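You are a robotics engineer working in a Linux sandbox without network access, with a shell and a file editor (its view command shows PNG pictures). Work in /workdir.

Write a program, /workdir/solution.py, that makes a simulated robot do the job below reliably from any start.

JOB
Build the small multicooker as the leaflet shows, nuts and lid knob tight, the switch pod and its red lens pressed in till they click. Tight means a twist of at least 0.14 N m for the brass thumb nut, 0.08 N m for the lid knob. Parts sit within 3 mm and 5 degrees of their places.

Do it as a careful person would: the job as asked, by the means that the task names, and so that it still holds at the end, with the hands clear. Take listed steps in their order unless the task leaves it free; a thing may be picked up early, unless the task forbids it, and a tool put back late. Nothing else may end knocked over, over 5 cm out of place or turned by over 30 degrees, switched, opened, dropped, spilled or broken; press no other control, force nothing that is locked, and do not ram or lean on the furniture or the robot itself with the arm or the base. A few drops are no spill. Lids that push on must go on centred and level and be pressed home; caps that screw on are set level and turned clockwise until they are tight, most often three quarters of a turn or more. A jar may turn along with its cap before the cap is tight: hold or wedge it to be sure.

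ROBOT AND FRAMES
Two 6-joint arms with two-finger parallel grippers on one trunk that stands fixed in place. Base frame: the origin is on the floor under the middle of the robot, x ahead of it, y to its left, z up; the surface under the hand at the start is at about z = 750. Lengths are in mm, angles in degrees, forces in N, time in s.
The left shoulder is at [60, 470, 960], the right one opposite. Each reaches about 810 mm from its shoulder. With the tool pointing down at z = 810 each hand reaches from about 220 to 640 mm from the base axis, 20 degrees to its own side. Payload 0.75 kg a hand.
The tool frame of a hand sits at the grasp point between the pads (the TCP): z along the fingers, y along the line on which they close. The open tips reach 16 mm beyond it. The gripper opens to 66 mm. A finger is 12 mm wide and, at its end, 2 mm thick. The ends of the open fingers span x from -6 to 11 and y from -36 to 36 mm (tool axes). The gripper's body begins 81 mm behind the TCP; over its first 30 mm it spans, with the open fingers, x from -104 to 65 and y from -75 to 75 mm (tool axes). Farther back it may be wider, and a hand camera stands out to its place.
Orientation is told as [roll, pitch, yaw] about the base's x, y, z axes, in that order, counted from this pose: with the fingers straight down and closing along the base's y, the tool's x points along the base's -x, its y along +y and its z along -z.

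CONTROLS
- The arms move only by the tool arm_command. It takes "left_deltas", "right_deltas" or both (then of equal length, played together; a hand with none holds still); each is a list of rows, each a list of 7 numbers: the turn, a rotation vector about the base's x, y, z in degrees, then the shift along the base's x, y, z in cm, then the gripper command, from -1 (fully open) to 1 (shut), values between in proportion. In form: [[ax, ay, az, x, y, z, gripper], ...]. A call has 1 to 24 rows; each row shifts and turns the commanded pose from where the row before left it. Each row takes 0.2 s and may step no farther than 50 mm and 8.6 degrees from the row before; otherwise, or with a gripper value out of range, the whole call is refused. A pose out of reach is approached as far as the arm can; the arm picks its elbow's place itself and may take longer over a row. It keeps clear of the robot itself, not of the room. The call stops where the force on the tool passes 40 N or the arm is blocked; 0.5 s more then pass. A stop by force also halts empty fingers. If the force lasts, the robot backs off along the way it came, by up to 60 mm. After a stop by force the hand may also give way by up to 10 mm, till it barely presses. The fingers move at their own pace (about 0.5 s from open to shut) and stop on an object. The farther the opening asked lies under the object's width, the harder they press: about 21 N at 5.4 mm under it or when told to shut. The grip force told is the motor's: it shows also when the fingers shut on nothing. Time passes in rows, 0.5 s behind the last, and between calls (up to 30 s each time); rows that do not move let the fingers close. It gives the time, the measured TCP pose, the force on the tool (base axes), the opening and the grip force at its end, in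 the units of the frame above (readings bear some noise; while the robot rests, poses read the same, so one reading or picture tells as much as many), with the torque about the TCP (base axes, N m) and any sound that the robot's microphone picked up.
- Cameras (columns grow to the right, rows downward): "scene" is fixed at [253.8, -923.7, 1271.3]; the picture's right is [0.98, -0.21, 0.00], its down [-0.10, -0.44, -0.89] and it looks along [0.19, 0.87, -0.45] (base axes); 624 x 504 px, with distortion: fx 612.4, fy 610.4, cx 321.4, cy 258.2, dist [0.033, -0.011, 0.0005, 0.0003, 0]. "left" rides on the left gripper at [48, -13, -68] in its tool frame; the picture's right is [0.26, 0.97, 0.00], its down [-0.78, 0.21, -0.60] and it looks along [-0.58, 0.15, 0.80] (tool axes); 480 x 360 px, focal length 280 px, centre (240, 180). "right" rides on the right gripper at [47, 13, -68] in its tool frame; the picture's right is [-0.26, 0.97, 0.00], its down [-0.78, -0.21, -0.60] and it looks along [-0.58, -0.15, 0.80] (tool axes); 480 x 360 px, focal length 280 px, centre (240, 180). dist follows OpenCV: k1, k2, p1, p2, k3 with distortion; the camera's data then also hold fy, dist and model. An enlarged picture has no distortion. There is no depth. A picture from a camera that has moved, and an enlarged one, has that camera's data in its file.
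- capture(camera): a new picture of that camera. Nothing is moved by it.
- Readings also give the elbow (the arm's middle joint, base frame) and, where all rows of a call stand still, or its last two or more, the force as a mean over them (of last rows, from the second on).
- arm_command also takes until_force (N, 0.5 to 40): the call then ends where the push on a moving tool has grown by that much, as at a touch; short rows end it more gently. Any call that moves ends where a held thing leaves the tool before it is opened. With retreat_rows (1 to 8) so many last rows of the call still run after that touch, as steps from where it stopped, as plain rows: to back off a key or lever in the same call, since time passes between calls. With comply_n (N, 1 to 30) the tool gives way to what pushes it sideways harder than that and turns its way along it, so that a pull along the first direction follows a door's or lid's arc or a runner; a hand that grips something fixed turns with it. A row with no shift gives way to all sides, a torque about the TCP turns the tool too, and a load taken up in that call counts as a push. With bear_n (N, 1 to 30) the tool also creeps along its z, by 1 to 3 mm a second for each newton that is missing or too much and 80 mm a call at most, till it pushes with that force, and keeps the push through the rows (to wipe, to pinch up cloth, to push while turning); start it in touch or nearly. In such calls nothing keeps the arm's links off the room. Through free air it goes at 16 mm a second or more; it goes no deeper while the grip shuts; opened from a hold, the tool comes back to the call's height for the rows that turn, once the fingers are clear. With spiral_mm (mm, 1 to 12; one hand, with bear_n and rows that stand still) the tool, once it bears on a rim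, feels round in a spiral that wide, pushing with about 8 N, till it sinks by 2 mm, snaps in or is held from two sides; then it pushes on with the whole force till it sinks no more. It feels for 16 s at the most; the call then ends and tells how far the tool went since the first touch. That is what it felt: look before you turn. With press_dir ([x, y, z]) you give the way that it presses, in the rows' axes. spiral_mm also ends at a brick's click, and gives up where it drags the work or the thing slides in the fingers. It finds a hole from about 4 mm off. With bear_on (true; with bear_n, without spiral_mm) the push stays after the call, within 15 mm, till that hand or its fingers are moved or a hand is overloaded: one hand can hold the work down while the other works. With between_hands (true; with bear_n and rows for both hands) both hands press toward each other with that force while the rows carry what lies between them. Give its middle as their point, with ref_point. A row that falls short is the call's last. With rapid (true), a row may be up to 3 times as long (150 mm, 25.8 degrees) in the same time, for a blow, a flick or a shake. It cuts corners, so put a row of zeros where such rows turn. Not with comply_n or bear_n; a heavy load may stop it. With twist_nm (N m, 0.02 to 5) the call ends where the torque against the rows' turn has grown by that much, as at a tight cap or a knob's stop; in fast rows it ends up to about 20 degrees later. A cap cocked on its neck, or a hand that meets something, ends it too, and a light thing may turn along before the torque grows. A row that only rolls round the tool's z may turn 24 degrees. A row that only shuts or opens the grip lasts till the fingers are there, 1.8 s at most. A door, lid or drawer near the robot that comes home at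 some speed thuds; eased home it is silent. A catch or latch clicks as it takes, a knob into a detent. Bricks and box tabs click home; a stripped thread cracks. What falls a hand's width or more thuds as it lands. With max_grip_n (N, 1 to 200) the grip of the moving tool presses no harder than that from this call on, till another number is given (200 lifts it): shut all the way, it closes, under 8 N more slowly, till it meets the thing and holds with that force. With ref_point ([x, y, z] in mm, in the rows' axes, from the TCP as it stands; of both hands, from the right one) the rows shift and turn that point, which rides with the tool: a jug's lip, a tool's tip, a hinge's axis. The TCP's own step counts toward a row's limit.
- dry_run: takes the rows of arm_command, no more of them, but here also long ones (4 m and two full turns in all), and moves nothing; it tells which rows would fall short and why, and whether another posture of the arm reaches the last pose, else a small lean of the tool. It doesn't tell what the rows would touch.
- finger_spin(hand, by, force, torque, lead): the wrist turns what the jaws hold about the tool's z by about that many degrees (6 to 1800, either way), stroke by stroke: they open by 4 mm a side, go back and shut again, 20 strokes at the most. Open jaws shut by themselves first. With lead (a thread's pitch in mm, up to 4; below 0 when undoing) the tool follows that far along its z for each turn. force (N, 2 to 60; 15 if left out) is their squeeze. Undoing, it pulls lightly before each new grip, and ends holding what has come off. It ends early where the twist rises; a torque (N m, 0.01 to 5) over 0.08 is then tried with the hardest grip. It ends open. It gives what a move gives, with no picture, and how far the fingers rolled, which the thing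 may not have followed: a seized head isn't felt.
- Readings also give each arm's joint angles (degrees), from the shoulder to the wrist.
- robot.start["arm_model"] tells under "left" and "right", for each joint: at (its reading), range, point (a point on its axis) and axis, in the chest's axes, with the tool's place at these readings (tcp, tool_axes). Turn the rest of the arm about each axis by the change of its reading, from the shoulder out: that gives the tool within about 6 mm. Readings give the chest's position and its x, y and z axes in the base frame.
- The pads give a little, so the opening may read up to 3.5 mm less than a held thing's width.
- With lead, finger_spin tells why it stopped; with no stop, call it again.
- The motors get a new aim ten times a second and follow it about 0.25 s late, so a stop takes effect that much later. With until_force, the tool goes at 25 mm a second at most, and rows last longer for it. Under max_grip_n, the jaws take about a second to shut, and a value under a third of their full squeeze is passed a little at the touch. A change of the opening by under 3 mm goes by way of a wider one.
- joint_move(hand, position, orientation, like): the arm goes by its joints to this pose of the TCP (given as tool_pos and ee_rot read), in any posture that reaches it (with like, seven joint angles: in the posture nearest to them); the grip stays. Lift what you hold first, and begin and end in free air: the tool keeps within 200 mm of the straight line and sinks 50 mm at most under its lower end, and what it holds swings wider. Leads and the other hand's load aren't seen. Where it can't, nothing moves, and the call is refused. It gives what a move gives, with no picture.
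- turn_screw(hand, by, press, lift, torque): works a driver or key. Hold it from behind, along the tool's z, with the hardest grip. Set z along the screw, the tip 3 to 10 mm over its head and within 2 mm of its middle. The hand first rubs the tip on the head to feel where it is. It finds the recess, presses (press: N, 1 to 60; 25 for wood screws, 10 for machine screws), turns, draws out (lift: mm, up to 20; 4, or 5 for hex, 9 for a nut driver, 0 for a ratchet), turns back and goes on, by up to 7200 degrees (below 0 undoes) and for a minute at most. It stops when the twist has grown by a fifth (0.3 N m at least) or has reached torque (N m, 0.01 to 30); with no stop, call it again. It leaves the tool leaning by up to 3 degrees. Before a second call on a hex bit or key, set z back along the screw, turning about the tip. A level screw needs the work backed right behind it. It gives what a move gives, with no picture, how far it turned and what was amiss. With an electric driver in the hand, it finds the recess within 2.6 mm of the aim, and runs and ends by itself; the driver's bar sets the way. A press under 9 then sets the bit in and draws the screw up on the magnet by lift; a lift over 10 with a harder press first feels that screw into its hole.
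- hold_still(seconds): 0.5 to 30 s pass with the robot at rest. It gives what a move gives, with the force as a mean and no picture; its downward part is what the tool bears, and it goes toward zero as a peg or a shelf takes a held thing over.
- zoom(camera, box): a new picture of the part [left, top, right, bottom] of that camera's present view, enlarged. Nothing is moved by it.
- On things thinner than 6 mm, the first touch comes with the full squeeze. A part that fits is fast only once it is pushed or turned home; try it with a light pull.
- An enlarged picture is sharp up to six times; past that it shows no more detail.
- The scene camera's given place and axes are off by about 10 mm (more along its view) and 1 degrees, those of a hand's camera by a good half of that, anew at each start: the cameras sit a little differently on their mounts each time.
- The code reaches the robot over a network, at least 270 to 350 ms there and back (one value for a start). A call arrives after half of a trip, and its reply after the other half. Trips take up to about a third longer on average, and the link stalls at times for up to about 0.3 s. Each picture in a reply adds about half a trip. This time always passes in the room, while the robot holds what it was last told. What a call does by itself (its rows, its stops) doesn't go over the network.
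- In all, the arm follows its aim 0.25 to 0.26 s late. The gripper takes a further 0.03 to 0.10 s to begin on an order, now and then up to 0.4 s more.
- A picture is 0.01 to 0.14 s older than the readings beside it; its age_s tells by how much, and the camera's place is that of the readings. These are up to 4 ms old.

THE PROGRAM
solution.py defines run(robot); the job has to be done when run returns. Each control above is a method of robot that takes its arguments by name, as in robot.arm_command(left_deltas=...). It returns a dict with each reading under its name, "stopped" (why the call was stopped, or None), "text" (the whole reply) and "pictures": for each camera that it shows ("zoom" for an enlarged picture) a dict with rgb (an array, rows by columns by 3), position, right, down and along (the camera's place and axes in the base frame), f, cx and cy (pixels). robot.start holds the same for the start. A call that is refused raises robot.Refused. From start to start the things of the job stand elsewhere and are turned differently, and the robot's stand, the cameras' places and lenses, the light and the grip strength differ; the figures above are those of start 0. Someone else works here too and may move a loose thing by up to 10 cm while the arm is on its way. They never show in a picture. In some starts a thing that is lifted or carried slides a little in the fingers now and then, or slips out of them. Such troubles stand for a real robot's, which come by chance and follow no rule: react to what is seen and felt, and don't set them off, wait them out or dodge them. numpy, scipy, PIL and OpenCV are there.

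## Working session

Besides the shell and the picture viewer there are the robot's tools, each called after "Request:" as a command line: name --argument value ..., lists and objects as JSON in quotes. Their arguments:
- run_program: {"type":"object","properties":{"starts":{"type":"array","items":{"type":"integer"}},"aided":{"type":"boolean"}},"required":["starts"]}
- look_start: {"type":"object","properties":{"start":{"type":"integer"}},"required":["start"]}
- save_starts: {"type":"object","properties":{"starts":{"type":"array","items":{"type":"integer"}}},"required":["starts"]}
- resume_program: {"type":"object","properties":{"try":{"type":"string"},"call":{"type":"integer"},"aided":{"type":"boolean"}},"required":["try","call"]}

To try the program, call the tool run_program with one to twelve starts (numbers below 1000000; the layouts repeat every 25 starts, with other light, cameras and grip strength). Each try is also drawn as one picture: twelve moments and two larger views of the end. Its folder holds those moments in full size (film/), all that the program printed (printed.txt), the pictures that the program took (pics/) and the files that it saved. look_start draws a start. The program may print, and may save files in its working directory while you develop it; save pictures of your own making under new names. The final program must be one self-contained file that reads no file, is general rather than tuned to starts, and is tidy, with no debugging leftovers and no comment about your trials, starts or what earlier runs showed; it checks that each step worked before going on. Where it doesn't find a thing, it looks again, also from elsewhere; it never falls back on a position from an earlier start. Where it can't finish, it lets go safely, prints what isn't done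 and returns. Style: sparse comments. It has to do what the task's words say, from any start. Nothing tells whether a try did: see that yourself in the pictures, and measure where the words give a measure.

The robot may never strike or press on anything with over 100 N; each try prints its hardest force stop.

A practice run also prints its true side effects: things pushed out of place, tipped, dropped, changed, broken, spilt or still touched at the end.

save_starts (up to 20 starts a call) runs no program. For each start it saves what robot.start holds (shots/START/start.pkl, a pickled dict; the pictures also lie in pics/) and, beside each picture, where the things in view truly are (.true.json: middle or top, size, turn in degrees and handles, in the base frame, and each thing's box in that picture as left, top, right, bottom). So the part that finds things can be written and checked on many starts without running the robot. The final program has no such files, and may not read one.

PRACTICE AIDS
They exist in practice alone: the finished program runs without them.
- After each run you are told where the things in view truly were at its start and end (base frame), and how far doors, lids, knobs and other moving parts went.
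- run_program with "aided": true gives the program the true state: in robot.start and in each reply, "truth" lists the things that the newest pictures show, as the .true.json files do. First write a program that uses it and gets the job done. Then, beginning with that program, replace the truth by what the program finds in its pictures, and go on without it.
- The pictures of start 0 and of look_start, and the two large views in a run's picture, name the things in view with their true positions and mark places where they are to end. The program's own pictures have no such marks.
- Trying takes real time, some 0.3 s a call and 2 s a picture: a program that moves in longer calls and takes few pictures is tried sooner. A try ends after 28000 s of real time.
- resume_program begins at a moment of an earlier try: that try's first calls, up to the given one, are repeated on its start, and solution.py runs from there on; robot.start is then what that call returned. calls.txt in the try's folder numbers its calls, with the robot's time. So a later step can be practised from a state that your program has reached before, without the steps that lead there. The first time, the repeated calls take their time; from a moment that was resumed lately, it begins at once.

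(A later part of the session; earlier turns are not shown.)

```bash
cd /workdir && cat src/f_parts.py src/g_world.py
```

```text
# ---------------------------------------------------------------- the parts
# Each shape stands on z = 0 as it does in the cooker; the pod's side is toward -x.

POSTS = [rot(2, a)[:2, 0] * 66.0 for a in (0, 120, 240)]


def mirrored(points):
    return [(x, side * y, z) for x, y, z in points for side in (1, -1)]


BASE = Shape(
    Turned(GREEN, [(77.0, 3.9), (86.0, 3.9, 1), (86.0, 19.9, 1), (78.8, 19.9), (78.8, 25.9), (77.0, 25.9)]),
    Turned(STEEL, [(0, 0), (60, 0), (60, 3.9), (77.0, 3.9), (77.0, 20.0), (15.5, 20.0), (15.5, 25.0), (13.6, 25.0), (13.6, 20.0), (0, 20.0)]),
    *[Turned(STEEL, [(0, 20.0), (3, 20.0), (3, 45.8), (1.8, 47.0), (0, 47.0)], at) for at in POSTS],
    *walls(GREEN, (-125.6, -90.4), (-28.6, 28.6), (11.1, 21.1), 1.9),
    box(GREEN, (-128.2, -80), (-31.2, 31.2), (4.7, 11.1)),
    Block(GREEN, mirrored([(x, y, z) for x in (-86.5, -78.9) for y, z in ((14.8, 18.9), (14.8, 22.9), (12.0, 27.0))])))
SPACER = Shape(Turned(PALE, [(4.6, 0), (7.95, 0), (7.95, 14), (4.6, 14), (3.6, 13), (3.6, 1)]))
SPRING = Shape(Turned(STEEL, [(9.7, 0), (11.9, 0), (11.9, 15.8), (9.7, 15.8)]))
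PLATE = Shape(
    Turned(STEEL, [(19.3, 0), (50.0, 0, 2), (50.0, 14.0, 1), (19.3, 14.0, 0.8)]),
    *[Turned(STEEL, [(3.8, 0), (9.2, 0), (9.2, 5.0), (3.8, 5.0)], at) for at in POSTS],
    *[box(STEEL, (46, 61), (-7.7, 7.7), (0, 4.9), turn) for turn in (0, 120, 240)])
NUT = Shape(Turned(BRASS, [(4.3, 0), (9.1, 0), (9.85, 2.5), (9.85, 15.5), (9.1, 18), (4.3, 18), (3.3, 17.4), (3.3, 0.6)]))
THERMOSTAT = Shape(Turned(BRASS, [(0, 12.0), (16.0, 12.0), (16.0, 23.0, 1), (0, 23.0)]),
                   Turned(DARK, [(0, 0), (6.3, 0), (7.8, 1.5), (7.8, 12.0), (0, 12.0)]))
SHELL = Shape(
    Turned(PALE, [(81.4, 0), (85.0, 0), (85.0, 80.0), (81.4, 80.0)]),
    Turned(GREEN, [(74.6, 77.8), (81.5, 77.8), (81.5, 80.0), (85.25, 80.0), (85.25, 88), (74.6, 88)]),
    *walls(GREEN, (-21.8, 21.8), (86.0, 117.6), (30.8, 46.0), 2), box(GREEN, (-21.8, 21.8), (83, 117.9), (28.0, 30.8)),
    *walls(GREEN, (-31.7, 31.7), (-113.6, -90.1), (30.8, 46.0), 2), box(GREEN, (-31.7, 31.7), (-113.9, -83), (28.0, 30.8)))
POD = Shape(box(PALE, (-13.85, 13.85), (-24.9, 24.9), (0, 39.4)),
            Turned(PALE, [(8.4, 39.4), (10.05, 39.4), (10.05, 45.9), (8.4, 45.9)]),
            box(GREEN, (-20.7, -13.85), (-11.9, 11.9), (17.2, 22.8)))
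LENS = Shape(Turned(RED, [(0, 0), (6.95, 0, 0.7), (6.95, 14.0), (6.45, 16.7), (4.95, 18.95), (2.7, 20.45), (0, 21)]))
POT = Shape(Turned(DARK, [(0, 0), (34.0, 0), (43.0, 4), (50.2, 11), (56.8, 23), (64.5, 39), (69.9, 57), (71.4, 76.3), (68.4, 76.3),
                          (66.9, 57), (61.6, 40), (54, 24), (47.6, 13), (41, 6.6), (33, 3), (0, 3)]))
LID = Shape(Turned(STEEL, [(0, 0), (66.9, 0), (66.9, 7.0), (75.1, 7.0), (75.1, 9.0), (45.2, 18.0), (11.0, 21.2),
                           (11.0, 33.1), (3, 33.1), (3, 40), (2, 41), (0, 41)]))
KNOB = Shape(Turned(GREEN, [(3.3, 0), (11.0, 0), (11.0, 13.0), (16.7, 13.0), (16.7, 19.5), (15.05, 25), (0, 25), (0, 10), (3.3, 10)]))
CUP = Shape(*walls(STEEL, (-18, 18), (-12, 12), (2, 36), 2.0), box(STEEL, (-18, 18), (-12, 12), (0, 2)))
HOLDER = Shape(*walls(PINK, (-28, 28), (-8, 8), (2, 46), 2.0), box(PINK, (-28, 28), (-8, 8), (0, 2)))
PADDLE = Shape(*[Block(PALE, mirrored([(s * x, half, z) for s in (1, -1) for x, z in outline]), False) for half, outline in (
    (2.8, [(17, 0), (23.0, 8), (22.85, 46.2), (9.2, 67.9)]), (3.75, [(7.6, 65), (9.85, 126), (9.4, 130), (7.0, 132.9), (3.5, 134.4)]))])

# The mat and what is fixed on it, about the place where the base is laid out.
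MAT_LOW, MAT_HIGH = np.array([-175.5, -441.0]), np.array([183.5, 441.0])
MAT = Shape(box(BLUE, *zip(MAT_LOW, MAT_HIGH), (-12, 0)))
STAND = np.array([149.0, 0, 0])
FIXTURES = Shape(
    Turned(WOOD, [(10.0, 0), (15.0, 0), (15.0, 14.0), (10.0, 14.0)], (-73.0, 172.0)),
    *[Turned(WOOD, [(0, 0), (2.5, 0), (2.5, 12.0), (0, 12.0)], (-135.0, y)) for y in (142.0, 190.0, 238.0)],
    *walls(WOOD, (141.0, 159.0), (-28.0, 28.0), (0, 25.0), 4.0))


# ---------------------------------------------------------------- the hand, in the tool's frame

TIP = np.array([2.7, 0, 16.0])
BLADE = np.array([(-2.3, 0, 16), (7.7, 0, 16), (-2.3, 1.5, 16), (7.7, 1.5, 16), (17.2, 22, -30), (-18, 22, -30),
                  (22.3, 6.7, -55), (-26.5, 6.7, -55), (22.3, 27, -55), (-26.5, 27, -55)])
KNUCKLE = np.array([(x, y, z) for x, z in ((16, -33), (30, -42), (33, -58), (0, -58)) for y in (5, 28)], float)


def finger_corners(opening, grown=0.0, pieces=(BLADE, KNUCKLE)):
    return [(p + grown * np.sign(p - p[:4].mean(0) + EZ) + EY * opening / 2) * [1, side, 1]
            for p in pieces for side in (1, -1)]


OPEN_FINGERS = Shape(*[Block(DARK, corners, False) for corners in finger_corners(FULL_OPEN, pieces=[BLADE])])
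FINGER = Shape(*[Block(DARK, corners) for corners in finger_corners(0, 1.2)[::2]])


def finger_balls():
    balls = []
    for z in (15, 12, 8, 3, -4, -13, -25, -38, -52, -66):
        back = 16 - z
        radius = min(0.8 + 0.17 * back, 11)
        low, high = -2.3 - 0.34 * min(back, 70) + radius, 7.7 + 0.21 * back + 8 * (z < -30) - radius
        balls += [(x, s * (0.095 * back + radius), z, radius + 0.06 * back) for x in np.linspace(low, high, 3) for s in (1, -1)]
    return np.array(balls)


FINGER_BALLS = finger_balls()
BODY_BALLS = np.array(
    [(-2, y, -88, 30) for y in range(-56, 57, 28)] + [(51, y, -79, 19) for y in (-13, 13)]
    + [(30, 0, -88, 24), (-5, 0, -120, 40), (-3, 0, -160, 38), (0, 0, -200, 40)]
    + [(x, y, z, 22) for x, z in ((-98, -111), (-77, -121), (-52, -124)) for y in (-11, 11)], float)


def hand_balls(opening):
    """Balls (x, y, z, radius) that cover the hand with some room to spare."""
    return np.r_[FINGER_BALLS + np.sign(FINGER_BALLS) * [0, opening / 2, 0, 0], BODY_BALLS]


# ---------------------------------------------------------------- how parts rest and are held

SPARE = 9.0


class Grip:
    """The tool's pose in a part's frame, the width between the fingers there and what speaks against it."""

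    def __init__(self, T, width, cost=0.0):
        self.T, self.width, self.cost = T, width, cost
        self.opening = min(width + SPARE, FULL_OPEN)


LEANS = np.r_[np.arange(-90, 90.1, 7.5), 41, 49, 56]


def pinches(point, width, yaws=(0,), leans=LEANS, beyond=3.0, cost=0.0, frame=np.eye(3)):
    """Grips whose finger tips reach `beyond` the point."""
    return [Grip(pose(point - R @ (TIP - beyond * EZ), R), width, cost)
            for yaw in yaws for lean in leans for R in [frame @ tool_axes(yaw, lean)]]


def rim_pinches(radius, z, width, beyond, slope=0.0, around=360):
    """Grips across a rim, their tips sloping inward by `slope`."""
    return [grip for a in range(0, around, 15) for grip in pinches(
        rot(2, a) @ [radius, 0, z], width, (90, 270), np.arange(-45, 61, 7.5), beyond, frame=rot(2, a) @ rot(1, slope))]


def screw_pinch(z, width):
    """The upright grip that has the part on the wrist's axis and the finger tips at this height."""
    return [Grip(pose([0, 0, z + TIP[2]], tool_axes(0)), width)]


def end_pinches(height):
    return pinches(EZ * height / 2, height, leans=(0,), cost=2.0, frame=rot(0, 90))


class Kind:
    """A sort of part: its shape, the poses in which it looks alike, the ways it can rest and be held."""

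    def __init__(self, name, shape, turns, grips, rests=(), reversible=False):
        self.name, self.shape, self.turns, self.reversible = name, shape, turns, reversible
        self.round, self.middle = turns == 24, EZ * shape.centre
        self.alike = pose((0, 0, 0), rot(2, np.arange(turns) * 360 / turns))
        if reversible:
            self.alike = np.r_[self.alike, self.alike @ pose(2 * self.middle, rot(0, 180))]
        self.rests, self.sway = [np.eye(3)] + list(rests), 1.5 if name == "paddle" else 0.4
        self.candidates = grips
        self.hull = shape.points[ConvexHull(shape.points).vertices]
        points = shape.points[::len(shape.points) // 200 + 1]
        self.balls = np.c_[points, np.full(len(points), np.clip(shape.radius / 15, 1, 6))]

    def grips(self):
        """Those grips which the open hand can take without touching the part."""
        def free(grip):
            balls = np.vstack([hand_balls(grip.opening) - [0, 0, back, 0] for back in (0, 10, 25)])
            return np.all(self.shape.distance(apply(grip.T, balls[:, :3]), 45) > balls[:, 3])
        return [grip for grip in self.candidates if free(grip)]

    def matched(self, T, like):
        """Of the poses that look the same as T, the one turned most like `like`."""
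        Ts = T @ self.alike
        T = Ts[np.einsum("nij,ij->n", Ts[:, :3, :3], like[:3, :3]).argmax()]
        M = T[:3, :3].T @ like[:3, :3]
        return T @ pose(R=rot(2, self.round * np.degrees(np.arctan2(M[1, 0] - M[0, 1], M[0, 0] + M[1, 1]))))

    def headings(self, rest, step):
        """The turns about the vertical that make it look different when it rests in this way."""
        if abs(rest[2, 2]) > 0.99:
            return np.zeros(1) if self.round else np.arange(0, 360 / self.turns, step)
        return np.arange(0, 180 if self.reversible else 360, step)


LYING, ON_EDGE, UPENDED = rot(0, 90), rot(1, 90), rot(0, 180)
QUARTERS = (0, 90, 180, 270)
KINDS = {kind.name: kind for kind in (
    Kind("base", BASE, 1, pinches([-108, 0, 15.6], 57.2, (0, 180), np.arange(-30, 46, 7.5), 1.5)),
    Kind("shell", SHELL, 1, rim_pinches(79.9, 82, 10.6, 14, -1.5)),
    Kind("pot", POT, 24, rim_pinches(69.0, 70, 3.0, 4.5, 8.5, 15), [UPENDED]),
    Kind("lid", LID, 24, pinches([0, 0, 26.5], 22) + pinches([0, 0, 28.0], 22, cost=1)),
    Kind("plate", PLATE, 3, rim_pinches(34.6, 9, 30.7, 3.5, around=120)),
    Kind("paddle", PADDLE, 2, [grip for z, high in ((84, 0), (101, 1), (119, 2.5)) for yaws, width, skew in (
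        ((0,), 8, 0), ((90,), 18, 0.5), ((79, 101), 19, 3), ((68, 112), 20, 6), ((58, 122), 20, 10))
        for grip in pinches([0, 0, z], width, yaws, beyond=6, cost=high + skew)]
        + pinches([0, 0, 84], 17, (90,), beyond=-0.8, cost=4) + pinches([0, 0, 105], 18, (90,), beyond=-0.8, cost=6), [LYING]),
    Kind("holder", HOLDER, 2, pinches([0, 0, 38.0], 16, beyond=4) + pinches([0, 0, 36.0], 56, (90,), beyond=4)
         + pinches([0, 0, 25.0], 56, (90,), cost=1), [LYING, ON_EDGE, UPENDED]),
    Kind("pod", POD, 1, pinches([0, 0, 30.0], 50, (0, 180), beyond=5) + pinches([0, 0, 34.0], 28, (90, 270), beyond=5, cost=0.5)
         + pinches([0, 0, 34.0], 33, (70, 110, 250, 290), cost=8) + pinches([0, 0, 34.0], 55, (-18, 18, 162, 198), cost=8),
         [ON_EDGE.T, LYING, LYING.T, ON_EDGE]),
    Kind("cup", CUP, 2, pinches([0, 0, 28.0], 24, beyond=4) + pinches([0, 0, 28.0], 36, (90,), beyond=4)
         + pinches([0, 0, 20.0], 24, cost=1) + pinches([0, 0, 20.0], 36, (90,), cost=1), [LYING, ON_EDGE, UPENDED]),
    Kind("knob", KNOB, 24, screw_pinch(13.5, 33.6) + pinches([0, 0, 18.0], 33.6, leans=np.arange(-180, 180, 7.5)), [UPENDED, LYING, rot(0, 66)]),
    Kind("thermostat", THERMOSTAT, 24, pinches([0, 0, 19.0], 32, beyond=2.5)
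         + pinches([0, 0, 17.5], 32, leans=np.arange(-180, 180, 7.5), cost=1), [UPENDED, rot(0, 53), LYING]),
    Kind("nut", NUT, 24, screw_pinch(10.5, 19.6) + pinches([0, 0, 13.0], 19.6) + pinches([0, 0, 9.0], 19.6, cost=1) + end_pinches(18), [LYING], True),
    Kind("lens", LENS, 24, pinches([0, 0, 13.0], 14, beyond=2.5) + pinches([0, 0, 10.0], 14, leans=np.arange(-180, 180, 7.5), cost=1),
         [LYING]),
    Kind("spring", SPRING, 24, pinches([0, 0, 11.0], 23.6) + pinches([0, 0, 12.5], 23.6, beyond=2, cost=0.5)
         + end_pinches(16), [LYING], True),
    Kind("spacer", SPACER, 24, pinches([0, 0, 8.0], 16, beyond=2.5) + end_pinches(14), [LYING], True))}
COUNTS = {name: 3 if name in ("nut", "spacer") else 1 for name in KINDS}


# ---------------------------------------------------------------- what is where

class Thing:
    """A part and its pose, which is None while it is lost; `last` then tells where it was."""

    def __init__(self, kind, T=None):
        self.kind, self.shape, self.T = kind, kind.shape, T
        self.built, self.loose, self.last = False, False, None

    @property
    def middle(self):
        return apply(self.T, self.kind.middle)

    def lose(self, where):
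        self.T, self.last = None, np.r_[where[:2], MAT_Z]


class World:
    """The mat, the fixtures and the parts."""

    def __init__(self, origin):
        self.origin = origin
        self.things = [Thing(kind) for kind in KINDS.values() for _ in range(COUNTS[kind.name])]
        self.obstacles = [(MAT, pose(origin))]
        self.leaflet = None

    def all(self, name):
        return [thing for thing in self.things if thing.kind.name == name]

    def solids(self, skip=()):
        return [(FIXTURES, pose(self.origin))] + [(t.shape, t.T) for t in self.things if t.T is not None and t not in skip]

    def inset(self, points):
        """How far inside the mat's edge the points lie."""
        p = np.asarray(points)[..., :2] - self.origin[:2]
        return np.minimum(p - MAT_LOW, MAT_HIGH - p).min(-1)

    def floor(self, points):
        return np.where(self.inset(points) > 0, MAT_Z, TABLE_Z)

    def decks(self, point):
        """The heights of those built parts under the point on which a small part can lie."""
        return [t.T[2, 3] + z for name, radius, z in (("base", 77, 20.0), ("plate", 50, 14.0)) for t in self.all(name)
                if t.built and norm((point - t.T[:3, 3])[:2]) < radius]

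    def spots(self, pitch):
        """Points all over that part of the table on which things may lie."""
        xs, ys = np.meshgrid(np.arange(-212, 250, pitch), np.arange(-580, 581, pitch), indexing="ij")
        points = np.stack([xs, ys, 0 * xs], -1) + self.origin
        points[..., 2] = self.floor(points)
        return points

    def open_space(self, skip, kept):
        """A function that tells how far points on the table lie from anything there and from the outlines `kept`."""
        spots = self.spots(3.0)
        free = np.pad(np.ones(np.array(spots.shape[:2]) - 2, np.uint8), 1)

        def cells(points):
            return (points - spots[0, 0])[..., [1, 0]] / 3.0

        outlines = [apply(T, piece.edges[:, :3]) for shape, T in self.solids(skip) for piece in shape.pieces]
        for outline in outlines + list(kept) + [self.leaflet.corners]:
            cv2.fillConvexPoly(free, cv2.convexHull(cells(outline).round().astype(np.int32)), 0)
        space = cv2.distanceTransform(free, cv2.DIST_L2, 5) * 3.0
        return lambda points: sample(space, cells(points) + 0.5)

    def laid(self, kind, R, xy):
        """The pose in which a part with the axes R rests with its middle over xy."""
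        T = pose(np.r_[xy[:2], 0] - R @ kind.middle, R)
        points = apply(T, kind.shape.points)
        return shifted(T, EZ * np.max(self.floor(points) - points[:, 2]))

    def fence_leaflet(self):
        """Keeps the hands out of the place behind the parts where the leaflet leans."""
        points = np.vstack([apply(t.T, t.kind.hull) for t in self.things if t.T is not None]) - self.origin
        front = max(208, points[np.abs(points[:, 1]) < 280, 0].max(initial=0) + 8)
        corners = mirrored([(front, 300, -12), (front + 115, 300, 260), (front + 400, 300, 260), (front + 400, 300, -12)])
        self.leaflet = Block(PALE, corners + self.origin)

    def room(self, balls, skip=(), within=12.0):
        """The room that each ball has, counted up to `within`."""
        (x, y, z), r = np.moveaxis(balls[..., :3], -1, 0), balls[..., 3]
        found = np.minimum.reduce([r + within, z - TABLE_Z, np.maximum(x - 140, z - 860),
                                   np.maximum(np.hypot(x - 60, np.abs(y) - 470) - 105, z - 1000)]) - r
        if self.leaflet:
            found = np.minimum(found, self.leaflet.distance(balls[..., :3].reshape(-1, 3)).reshape(r.shape) - r)
        for shape, T in self.obstacles + self.solids(skip):
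            found = np.minimum(found, room_from(shape, T, balls, within))
        return found


def room_from(shape, T, balls, within):
    """The room that the shape at T leaves each ball, counted up to `within`."""
    found, centre = np.full(balls.shape[:-1], within), apply(T, shape.centre)
    near = sum((balls[..., k] - centre[k]) ** 2 for k in range(3)) < (shape.radius + within + balls[..., 3]) ** 2
    if near.any():
        balls = balls[near]
        found[near] = shape.distance(apply(inv(T), balls[:, :3]), balls[:, 3] + within) - balls[:, 3]
    return found


# ---------------------------------------------------------------- finding things in pictures

def find_mat(views, lines_at):
    """The origin of the mat: that crossing of its grid which puts its edges where they show."""
    share = np.linspace(0.03, 0.97, 24)[:, None]
    corners = np.array([MAT_LOW, (MAT_HIGH[0], MAT_LOW[1]), MAT_HIGH, (MAT_LOW[0], MAT_HIGH[1])])
    edge = np.vstack([a + share * (b - a) for a, b in zip(corners, np.roll(corners, -1, 0))])
    inward = np.repeat([(0, 1), (-1, 0), (0, -1), (1, 0)], len(share), 0)
    origins = np.array(list(itertools.product(range(5, 15), range(-6, 7)))) * GRID + lines_at - [3.8, 8.9]
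    score = np.zeros(len(origins))
    for view, side in itertools.product(views, (1, -1)):
        xy = origins[:, None] + edge + side * 20 * inward
        uv = view.project(np.dstack([xy, np.full(xy.shape[:2], MAT_Z)]))
        score += side * np.sum((view.likeness(BLUE, uv) - 0.4) * view.frames(uv), 1)
    return np.r_[origins[score.argmax()], MAT_Z]


def colour_share(shape, T, views, others=()):
    """How well the colours in the pictures agree with the shape at T."""
    pick = np.arange(0, len(shape.skin), len(shape.skin) // 150 + 1)
    points, normals = apply(T, shape.skin[pick, :3] + 0.4 * shape.skin[pick, 3:]), shape.skin[pick, 3:] @ T[:3, :3].T
    total, weights = 0.0, 1e-6
    for view in views:
        weight = np.maximum(np.sum(unit(view.camera[:3, 3] - points) * normals, 1), 0)
        weight *= view.shows(points, [(shape, T)] + list(others))
        for colour in set(shape.colours[pick]):
            total += np.sum(view.likeness(colour, view.project(points)) * weight * (shape.colours[pick] == colour))
        weights += weight.sum()
    return total / weights


def proposals(world, kind, views, others, near, within):
    """Places, the likeliest first, where the pictures show the colours of this kind of part."""
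    shape = kind.shape
    pitch = np.clip(shape.radius / 4, 4, 10)
    spots = world.spots(pitch)
    wanted = norm(spots - near)[..., None] < within if near is not None else np.ones(spots.shape[:2] + (1,), bool)
    spots, best = spots[wanted[..., 0]], np.full(wanted.shape[:2], -1.0)
    masks = [view.free.copy() for view in views]
    for (view, mask), (other, T) in itertools.product(zip(views, masks), others):
        for piece in other.pieces:
            view.cover(apply(T, piece.edges[::3, :3]), mask)
    for rest in kind.rests[:2]:
        top = np.nonzero((shape.skin[:, 3:] @ rest[2] > 0.3) & ~shape.blocks(shape.skin[:, :3] + 0.3 * shape.skin[:, 3:], 2000 * rest[2]))[0]
        top = top[np.linspace(0, len(top) - 1, int(np.clip(shape.radius / 2, 6, 30))).astype(int)]
        lowest = (kind.hull @ rest[2]).min()
        inner = (shape.skin[top, :3] - kind.middle) @ rest.T
        inner[:, 2] = shape.skin[top, :3] @ rest[2] - lowest
        inner = (rot(2, 137.5 * np.arange(len(top)) - heading(inner)) @ inner[..., None])[..., 0]
        outer = ring_points(norm(inner[:, :2]).max() + 0.6 * inner[:, 2].max() + 5, inner[:, 2].mean(), 6)
        colours = np.r_[shape.colours[top], np.full(6, np.bincount(shape.colours[top]).argmax())]
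        signs = np.r_[np.full(len(top), 1 / len(top)), np.full(6, -0.6 / 6)]
        total, weights = np.zeros(len(spots)), np.zeros(len(spots))
        for view, mask in zip(views, masks):
            seen = np.nonzero(sample(mask, view.project(spots + EZ * inner[:, 2].mean())))[0]
            uv = view.project(spots[seen, None] + np.r_[inner, outer])
            free = sample(mask, uv)
            value = sum((view.likeness(c, uv[:, colours == c]) * free[:, colours == c]) @ signs[colours == c] for c in set(colours))
            weight = (view.f / norm(spots[seen] - view.camera[:3, 3])) ** 2
            total[seen] += weight * value
            weights[seen] += weight * (free[:, :len(top)].mean(1))
        best[wanted[..., 0]] = np.maximum(best[wanted[..., 0]], total / (weights + 0.3))
    peaks = (best >= cv2.dilate(best, np.ones((7, 7)))) & (best > 0.12)
    return world.spots(pitch)[peaks][np.argsort(-best[peaks])]


def best_views(views, point, radius, others, count=3):
    points = point + np.r_[ring_points(0.7 * radius, 0, 8), [EZ * radius / 2]]
    worth = np.array([view.shows(points, others).mean() * view.scale(point) ** 0.7 for view in views])
    return [views[k] for k in np.argsort(-worth)[:count] if worth[k] > 0.3 * worth.max()]


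def stances(world, kind, spot):
    """The poses in which the part may rest about the spot, in groups, each with its likelihood and sway."""
    inset, reach = world.inset(spot), norm(kind.hull[:, :2]).max()
    levels = [z for z, there in ((MAT_Z, inset > -12), (TABLE_Z, inset < -3)) if there] + world.decks(spot)
    downhill = unit(np.array([world.inset(spot - e) - world.inset(spot + e) for e in np.eye(3)]))
    steepest = min(np.degrees(np.arctan(1.2 * (MAT_Z - TABLE_Z) / reach)), 30)
    tilts = np.linspace(0, steepest, 3 if steepest > 12 else 2)[1:] if -reach - 5 < inset < 12 else ()
    for k, rest in enumerate(kind.rests):
        Rs = rot(2, kind.headings(rest, 10 if kind.shape.radius > 50 else 24 if kind.round else 15)) @ rest
        for z in levels:
            Ts = pose(spot * [1, 1, 0] - Rs @ kind.middle, Rs)
            yield shifted(Ts, EZ * (z - (kind.hull @ rest[2]).min() - Ts[0, 2, 3])), (1, 0.8, 0.7)[min(k, 2)], kind.sway
        for tilt in tilts if k < 2 else ():
            yield [world.laid(kind, rotvec(tilt * np.cross(EZ, downhill)) @ R, spot) for R in Rs], (0.9, 0.7)[k], 4.0


def evidence(shape, views, T, offsets, blurred):
    """How much speaks for the shape at T shifted by each offset, when it may lie `blurred` mm off."""
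    total = 0.0
    for view in views:
        level = int(np.clip(np.round(np.log2(blurred * view.scale(apply(T, shape.centre)))), 0, 4))
        on, whole = view.support(view.lines(shape, T, most=200), T, offsets, level)
        total = total + on - 0.25 * whole
    return total


def hunt(shape, views, T, spread, others, reach):
    """As `snap`, but also from the likeliest level shifts within reach, lest the lines catch on the wrong edges."""
    offsets = np.array(list(itertools.product(*[np.linspace(-reach, reach, 13)] * 2, [0])))
    scores = np.float32(evidence(shape, views, T, offsets, reach / 8)).reshape(13, 13)
    peaks = np.nonzero((scores >= cv2.dilate(scores, np.ones((3, 3)))).ravel())[0]
    fits = [refine(shape, views, shifted(T, offsets[k]), T, spread, others, 1.0) for k in peaks[np.argsort(-scores.ravel()[peaks])[:3]]]
    return max(fits + [snap(shape, views, T, spread, others, 0.6 * reach)], key=lambda fit: fit.share)


def merit_of(shape, fit, views, others):
    least = 2.5 * shape.radius * views[0].scale(fit.T[:3, 3])
    return fit.share * colour_share(shape, fit.T, views, others) ** 0.4 * fit.length / np.hypot(fit.length, least)


def search(world, kind, views, spot, others, before=None):
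    """The merit and the best fit of this kind of part about the spot, be it as `before` or resting in any way."""
    shape = kind.shape
    others = [(s, T) for s, T in others if norm(apply(T, s.centre) - spot) < s.radius + shape.radius + 120]
    views = best_views(views, spot + kind.middle / 2 if before is None else apply(before, kind.middle), shape.radius, others)
    if not views:
        return 0.0, None
    pitch = np.clip(shape.radius / 8, 2, 4.5)
    offsets = np.array(list(itertools.product(*[np.arange(-4, 5) * pitch] * 2, [0])))

    def settled(T, likely, sway):
        spread = about(spread_of([sway, sway, 8], [5, 5, 0.5 + 0.4 * sway]), T, apply(T, shape.centre))
        fit = refine(shape, views, T, T, spread, others, 1.6 * pitch)
        if fit.share > 0.25:
            fit = refine(shape, views, fit.T, T, spread, others, 0.7 * pitch)
        return (fit.share - 0.3) * fit.length * likely, fit, likely, sway

    tries = []
    for Ts, likely, sway in stances(world, kind, spot):
        scores = np.array([evidence(shape, views[:2], T, offsets, 0.6 * pitch) for T in Ts])
        for rank, k in enumerate(np.argsort(-scores.max(1))[:2]):
            tries.append((scores[k].max() * likely * 0.8 ** rank, shifted(Ts[k], offsets[scores[k].argmax()]), likely, sway))
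    tries.sort(key=lambda t: -t[0])
    found = [settled(*t[1:]) for t in tries[:1] + [t for t in tries[1:5] if t[0] > 0.5 * tries[0][0]]]
    if before is not None:
        found.append(settled(before, 1.1, 0.4 if tilt_of(before) < 2 else 3.0))
    _, fit, likely, sway = max(found, key=lambda f: f[0])
    if not kind.round and tilt_of(fit.T) < 35 and fit.share > 0.25:
        Ts = fit.T @ pose((0, 0, 0), rot(2, kind.headings(np.eye(3), 200 / shape.radius)))
        scores = np.array([evidence(shape, views, T, np.zeros((1, 3)), 2.0)[0] for T in Ts])
        peaks = np.nonzero((scores >= np.roll(scores, 1)) & (scores >= np.roll(scores, -1)))[0]
        found += [settled(Ts[k], likely, sway) for k in peaks[np.argsort(-scores[peaks])[:3]]]
    fit = max(found, key=lambda f: f[0])[1]
    return merit_of(shape, fit, views, others), fit


def about(spread, T, pivot):
    """The covariance of the pose T from one whose turns are about the pivot."""
    lever = np.eye(6)
    lever[3:, :3] = np.radians(np.cross(np.eye(3), T[:3, 3] - pivot)).T
    return lever @ spread @ lever.T


def detect(world, thing, views, near=None, within=0.0, tries=5):
    """Looks for a part in the pictures, away from the other parts; returns its merit and pose."""
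    others, best = world.solids([thing]), (0.0, None)
    spots = list(proposals(world, thing.kind, views, others, near, within)[:tries])
    for spot in spots if near is None else [np.r_[near[:2], world.floor(near)]] + spots:
        merit, fit = search(world, thing.kind, views, spot, others)
        if merit > best[0]:
            points = apply(fit.T, thing.shape.points[::7])
            inside = [s.distance(apply(inv(T), points), 0).min() for s, T in others]
            if min(inside) > -4 or thing.kind.name == "paddle":
                best = merit, fit.T
        if best[0] > 0.4:
            break
    return best
```

```bash
cd /workdir && cat src/h_plan.py
```

```text
# ---------------------------------------------------------------- planning

class Setback(Exception):
    """Something did not work out, and may be tried again."""


class Impasse(Setback):
    """There is no way to do something as things stand."""


def hover(T, share=1.0):
    """Where the tool waits before it goes to the pose T."""
    return shifted(T, share * (15 * EZ - 45 * T[..., :3, 2]))


def arm_balls(hand, T, balls):
    """The balls that ride on the tool at the poses T, and those of the forearm."""
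    elbow, wrist = (p[..., None, :] for p in hand.chain.links(hand.readings_for(T))[3:5])
    forearm = wrist + np.linspace(0.15, 1, 6)[:, None] * (elbow - wrist)
    centres = np.concatenate([apply(T, balls[..., :3]), forearm], -2)
    radii = np.concatenate([balls[..., 3:], np.full(balls.shape[:-2] + (6, 1), 38.0)], -2)
    return np.concatenate([centres, np.broadcast_to(radii, centres.shape[:-1] + (1,))], -1)


def carried_balls(hand):
    balls = hand_balls(max(hand.width, hand.opening))
    if hand.held is None:
        return balls
    load = hand.held.kind.balls
    return np.r_[balls, np.c_[apply(hand.hold, load[:, :3]), load[:, 3]]]


def strain(hand, T):
    """How awkward the tool poses T are for the arm: infinite where it cannot take them."""
    q = hand.readings_for(T)
    beyond = np.maximum(np.maximum([-120, -80, 50, 0, 30, -90] - q, q - [120, 58, 150, 0, 110, 90]), 0)
    cost = np.sum((beyond / [30, 6, 16, 60, 12, 35]) ** 2, -1)
    return np.where(np.all((q > JOINT_LOW + 0.5) & (q < JOINT_HIGH - 0.5), -1), cost, np.inf)


def climb(hand, T, height):
    """Two poses over T: straight up while the elbow stays bent, then at the height and drawn in as far as need be."""
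    rise, inward = max(height - T[2, 3], 0), unit((hand.chain.shoulder - T[:3, 3]) * [1, 1, 0])
    bent = min(30, hand.readings_for(T)[2] - 1)
    ups = shifted(T, np.linspace(rise, 0, 30)[:, None] * EZ)
    ins = shifted(ups[0], np.arange(0, 300, 5.0)[:, None] * inward)
    return [Ts[np.argmax(hand.readings_for(Ts)[:, 2] > bent)] for Ts in (ups, ins)]


def route(world, hand, goal, step):
    """Joint readings that lead up, across and down to the goal, no higher than need be."""
    balls, bent = carried_balls(hand), min(26, hand.q[2] - 3, hand.readings_for(goal)[2] - 3)

    def through(q, poses, pace, straight):
        way = [q]
        for k, T in enumerate(poses):
            if norm(gap(hand.tool_at(way[-1]), T)) > 2 or k == len(poses) - 1:
                leg = np.clip(hand.track(T, way[-1], pace, straight or k != len(poses) // 2), JOINT_LOW, JOINT_HIGH)
                way += [*leg, leg[-1]]
        return np.array(way)

    best = -np.inf, None
    for height in np.arange(min(hand.tool[2, 3], goal[2, 3]), 1150, 20.0):
        poses = climb(hand, hand.tool, height) + climb(hand, goal, height)[::-1]
        top = hand.track(poses[0], straight=True)[-1]
        for straight in (True, False)[hand.held is None:]:
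            way = through(top, poses[1:], 15.0, straight)
            if np.abs(np.diff(way, axis=0)).max() < 20 and way[:, 2].min() > bent:
                least = world.room(arm_balls(hand, hand.tool_at(way), balls), [hand.held], 15.0).min()
                best = max(best, (least, poses, straight), key=lambda found: found[0])
        if best[0] > 12:
            break
    if best[0] < 2:
        raise Setback("there is no free way for the %s arm" % hand.name)
    way = through(hand.q, best[1], step, best[2])
    return np.r_[way[1:], hand.track(goal, way[-1], min(step, 30.0), True)]


def vantage(world, hands, point, distance, avoid=()):
    """The hand and the tool pose for a look at the point, along another line than those in `avoid`."""
    R = tool_axes(np.arange(0, 360, 20.0)[:, None], np.arange(-36, 37, 9.0)).reshape(-1, 3, 3)
    options = []
    for hand, far in itertools.product(hands, (1, 1.25, 1.6)):
        mount = hand.rig.cal.mount(hand.name)
        sight = R @ mount[:3, :3] @ unit(np.array([0, -0.15, 1]))
        T = pose(point - far * distance * sight - R @ mount[:3, 3], R)
        cost = strain(hand, T) + ((np.degrees(np.arccos(-sight[:, 2])) - 18) / 14) ** 2 + 8 * (far - 1)
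        cost += norm(hand.readings_for(T) - hand.q) / 150 + sum(4 * np.exp((sight @ line - 1) * 12) for line in avoid)
        options += [(cost[k], hand, T[k], sight[k]) for k in np.nonzero(cost < np.inf)[0]]
    for _, hand, T, sight in sorted(options, key=lambda o: o[0]):
        if world.room(arm_balls(hand, T, hand_balls(FULL_OPEN)), within=25.0).min() > 20:
            return hand, T, sight
    raise Setback("a place cannot be looked at")


class Move:
    """One way to carry a part: the hand, its grip (a pose in the part's frame) and the pose that the part gets."""

    def __init__(self, hand, grip, goal, final):
        self.hand, self.grip, self.goal, self.final = hand, grip, goal, final


def lies_under(thing, points, margin):
    """Whether the thing is in the way of what has these points, as that comes down from above."""
    own, sides = apply(thing.T, thing.shape.points), ConvexHull(points[:, :2]).equations
    return np.any((own[:, 2] > points[:, 2].min() - 1) & ((own[:, :2] @ sides[:, :2].T + sides[:, 2]).max(1) < margin))


class Planner:
    """Finds how to get a part to a pose, setting it down on the way where the grip or the hand has to change.

    Other loose parts, unless they count as `fixed`, may be set aside first at a price.
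    """
    DETOUR = 6.0

    def __init__(self, world, hands, thing, kept, fixed):
        self.world, self.hands, self.thing, self.kind, self.kept = world, hands, thing, thing.kind, kept
        self.holder = next((hand for hand in hands if hand.held is thing), None)
        self.grips = thing.kind.grips + ([Grip(inv(self.holder.hold), self.holder.grip.width)] if self.holder else [])
        self.poses = np.array([grip.T for grip in self.grips])
        self.balls = np.array([hand_balls(grip.opening) for grip in self.grips])
        self.movable = [t for t in world.things if t.T is not None and t is not thing
                        and not (self.holder or t.built or t in fixed or t.kind.name == "base")]
        self.prices = np.array([np.inf] + [8 + t.shape.radius / 4 + 10 * (t.kind.name == "paddle") for t in self.movable])

    def crowding(self, hand, T, balls):
        """What it costs that the fixed things, and each movable one, are near as the hand goes to the poses T."""
        found = np.zeros((len(T), len(self.prices)))
        found[~hand.reaches(hover(T)), 0] = np.inf
        for poses in (T, hover(T, 0.25), hover(T, 0.6), hover(T), shifted(T, 25 * EZ)):
            for live in np.array_split(np.nonzero(found[:, 0] < np.inf)[0], len(T) // 200 + 1):
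                if len(live):
                    arm = arm_balls(hand, poses[live], balls[live])
                    room = np.array([self.world.room(arm, self.movable + [self.thing], 4.5)]
                                    + [room_from(t.shape, t.T, arm, 4.5) for t in self.movable])
                    cost = np.where(room + np.minimum(arm[..., 3] / 4, 5) > 1, ((4.5 - room) / 2) ** 2, np.inf)
                    found[live] = np.maximum(found[live], cost.max(2).T)
        return found

    def options(self, T, shifts=np.zeros((1, 3)), checked=True, lift=0.0, push=None):
        """For the part at T moved by each shift: the cost of each hand and grip, and the look-alike turn to go with it.

        With `lift`, the part has to be fitted there from that far above; with `push`, the fingers are to close that way.
        """
        tools = T @ self.kind.alike[:, None] @ self.poses
        lowest = (np.einsum("sgk,gnk->sgn", tools[..., 2, :3], self.balls[..., :3]) - self.balls[..., 3]).min(2) + tools[..., 2, 3]
        ground = TABLE_Z if checked else apply(T, self.kind.hull)[:, 2].min()
        turn, index = np.nonzero((lowest > ground + 0.7) & (tools[..., 2, 2] < 0.05) & (np.abs(tools[..., 2, 1]) < 0.55))
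        tools = tools[turn, index]
        own = np.array([grip.cost for grip in self.grips])[index] + ((180 - tilt_of(tools)) / (15 if lift else 28)) ** 2 + 25 * tools[:, 2, 1] ** 2
        if push is not None:
            own += 100 * (1 - np.abs(tools[:, :3, 1] @ push)) + 4 * ((tools[:, :3, 3] - T[:3, 3]) @ push > 30)
        cost = np.full((len(shifts), len(self.hands), len(self.kind.alike), len(self.grips)), np.inf, np.float32)
        for h, hand in enumerate(self.hands if len(tools) else ()):
            found = own + strain(hand, shifted(tools, shifts[:, None]))
            if lift:
                found += 3 * strain(hand, shifted(tools, lift * EZ))
            live = np.nonzero(found[0] < np.inf)[0]
            if checked and len(live):
                found[0, live] += np.minimum(self.crowding(hand, tools[live], self.balls[index[live]]), self.prices).sum(1)
            cost[:, h, turn, index] = found
        return cost.min(2), cost.argmin(2)

    def first(self):
        """The options for taking the part from where it is."""
        if self.holder is None:
            return [a[0] for a in self.options(self.thing.T)]
        cost = np.full((len(self.hands), len(self.grips)), np.inf)
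        cost[self.hands.index(self.holder), -1] = 0
        return cost, np.zeros(cost.shape, int)

    def blockers(self, move):
        """The things that have to be set aside for the move, and the outlines of the room that it needs."""
        tools, balls = np.array([self.thing.T, move.goal]) @ move.grip.T, hand_balls(move.grip.opening)
        near = (self.crowding(move.hand, tools, np.array([balls] * 2)) > self.prices)[:, 1:].any(0)
        part = apply(move.goal, self.kind.hull)
        outlines = [np.vstack([centres + (balls[:, 3:] + 5) * out for out in ring_points(1, 0, 8)]) for centres in apply(tools, balls[:, :3])]
        return [t for t, blocks in zip(self.movable, near) if blocks or lies_under(t, part, 5)], outlines + [part]

    def stages(self, rests):
        """Free places on the table: the part's poses there, their costs, and the options at each."""
        world, kind, found = self.world, self.kind, []
        small = [t for t in self.movable if t.shape.radius < 45 < kind.shape.radius]
        space, cleared = (world.open_space([self.thing] + gone, self.kept) for gone in ([], small))
        spots = world.spots(10.0).reshape(-1, 3)
        spots = spots[np.min([norm((spots - hand.chain.shoulder)[:, :2]) for hand in self.hands], 0) < 680]
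        square = (spots[:, :2] // 60) @ [1, 100]
        for rest, yaw in ((rest, yaw) for rest in rests for yaw in kind.headings(rest, 30)):
            T = shifted(world.laid(kind, rot(2, yaw) @ rest, world.origin), -world.origin)
            outline = apply(T, kind.hull) * [1, 1, 0]
            outline = outline[cv2.convexHull(np.float32(outline[:, :2]), returnPoints=False)[:, 0]]
            outline = np.vstack([outline[::len(outline) // 24 + 1] * k for k in np.linspace(0, 1, int(kind.shape.radius / 18) + 2)])
            free = space(spots[:, None] + outline).min(1)
            level = np.where(world.inset(spots) > 0, world.inset(spots[:, None] + 0.8 * outline).min(1),
                             -world.inset(spots[:, None] + outline).max(1)) > 8
            price = (np.maximum(45 - free, 0) / 20) ** 2 + 20 * (free < 12) + 0.5 * (spots[:, 2] < MAT_Z)
            price[~level | (cleared(spots[:, None] + outline).min(1) < 12)] = np.inf
            order = np.argsort(price)[:np.sum(price < np.inf)]
            chosen = order[np.unique(square[order], return_index=True)[1]]
            if len(chosen):
                cost, turn = self.options(shifted(T, spots[chosen[0]]), spots[chosen] - spots[chosen[0]], False)
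                found += zip(shifted(T, spots[chosen]), price[chosen], cost, turn)
        return found

    def plan(self, goal, lift, screwed=False, aside=False):
        """The first move toward the goal; with `aside`, one that ends on the table."""
        last, last_turn = (a[0] for a in self.options(goal, checked=not aside, lift=lift))
        if screwed:
            last[:, 1:] = np.inf
        first, first_turn = self.first

        def move(h, g, T, turn, final):
            before = self.kind.alike[first_turn[h, g]]
            grip = Grip(before @ self.poses[g], self.grips[g].width)
            return Move(self.hands[h], grip, T @ self.kind.alike[turn[h, g]] @ inv(before), final)

        direct = first + last + (np.inf if aside else 0)
        least, best = direct.min(), move(*np.unravel_index(direct.argmin(), direct.shape), goal, last_turn, True)
        bound = self.DETOUR + first.min() + last.min() + 2
        standing = [] if self.kind.name == "paddle" else self.kind.rests[:1]
        for rests in (standing, standing + [R for R in self.kind.rests if abs(R[2, 2]) < 0.1]):
            if least > bound + 20 * (rests is not standing):
                found = self.detour(self.stages(rests), first, last, least)
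                if found:
                    least, best = found[0], move(*found[1:], False)
        if least == np.inf:
            raise Impasse("no hand can take the %s to its place" % self.kind.name)
        return best

    def detour(self, stages, first, last, limit):
        """The cheapest way over the stages, if under the limit: its cost, then hand, grip, pose and turns of its first move."""
        if not stages:
            return None
        poses, price, cost, turn = (np.array(column) for column in zip(*stages))
        checked = np.zeros(len(poses), bool)
        for _ in range(120):
            ahead, chain = last, []
            for _ in range(3):
                onward = (cost + ahead).reshape(len(cost), -1)
                landing = cost + (onward.min(1) + price + self.DETOUR)[:, None, None]
                chain.append((landing.argmin(0), landing.min(0) < last, onward.argmin(1)))
                ahead = np.minimum(last, landing.min(0))
            total = first + landing.min(0)
            if not total.min() < limit:
                return None
            h, g = held = np.unravel_index(total.argmin(), total.shape)
            used = []
            for stage, staged, onward in chain[::-1]:
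                if used and not staged[held]:
                    break
                used.append(stage[held])
                held = np.unravel_index(onward[used[-1]], total.shape)
            if checked[used].all():
                return total.min(), h, g, poses[used[0]], turn[used[0]]
            for k in set(used) - set(np.nonzero(checked)[0]):
                cost[k], turn[k] = (a[0] for a in self.options(poses[k]))
                checked[k] = True
                price += ~checked * np.maximum(1 - norm(poses[:, :3, 3] - poses[k, :3, 3]) / 150, 0)
        return None


def swept_gap(points, start, sites):
    """How far each point stays from the base as it slides from the pose `start` to each of the sites."""
    gaps = []
    for centre, radius in (([0, 0, 0], 87), ([-108, 0, 0], 38)):
        a, run = apply(start, centre)[:2], (apply(sites, [centre])[:, :, :2] - apply(start, centre)[:2])
        share = np.clip(np.sum((points[:, :2] - a) * run, -1) / (np.sum(run * run, -1) + 1e-9), 0, 1)
        gaps.append(norm(points[:, :2] - a - share[..., None] * run) - radius)
    return np.minimum(*gaps)


def in_the_way(thing, start, sites):
    """For each site, whether the thing would hinder the base on its way there."""
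    points = apply(thing.T, thing.kind.hull[::len(thing.kind.hull) // 40 + 1])
    return (norm(sites[:, :3, 3] - start[:3, 3]) > 5) & (swept_gap(points, start, sites).min(1) < 8)


def choose_site(world, hands, fixed):
    """A pose for the base in which one arm reaches the posts and the lid's knob with its tool upright."""
    start = world.all("base")[0].T
    steps = np.array(list(itertools.product(range(-90, 61, 10), range(-345, 346, 15), range(-24, 25, 12))), float)
    sites = pose(start[:3, 3] + steps * [1, 1, 0], rot(2, steps[:, 2]) @ start[:3, :3])
    tools = pose(apply(sites, [(*post, 66) for post in POSTS] + [(0, 0, 180)]), tool_axes(0))
    elbows = [hand.readings_for(tools)[..., 2].min(1) for hand in hands]
    cost = np.min([np.where(e > 34, (np.maximum(60 - e, 0) / 9) ** 2, np.inf) for e in elbows], 0)
    cost += norm(steps[:, :2]) / 100 + (steps[:, 2] / 24) ** 2 + 2 * steps.any(1)
    cost[(world.inset(sites[:, :3, 3]) < 95) | (world.inset(apply(sites, [(-108, 0, 0)])[:, 0]) < 5)] = np.inf
    sites, cost = sites[cost < np.inf], cost[cost < np.inf]
    fixtures = FIXTURES.points[::20] + world.origin
    cost[swept_gap(fixtures, start, sites).min(1) < 8] += 100
    for thing in world.things:
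        name, apart = thing.kind.name, norm((sites[:, :3, 3] - thing.middle)[:, :2])
        if name == "paddle":
            cost += (np.maximum(200 - apart, 0) / 25) ** 2
        elif name != "base":
            shut_in = (apart < 100 + 0.8 * thing.shape.radius) & (name not in ("spring", "spacer", "plate", "nut", "thermostat"))
            blocks = in_the_way(thing, start, sites)
            cost += (blocks | shut_in) * (1.5 + (thing.shape.radius / 35) ** 2 + 10 * (name == "shell")) + 100 * blocks * (thing in fixed)
    return sites[cost.argmin()]
```

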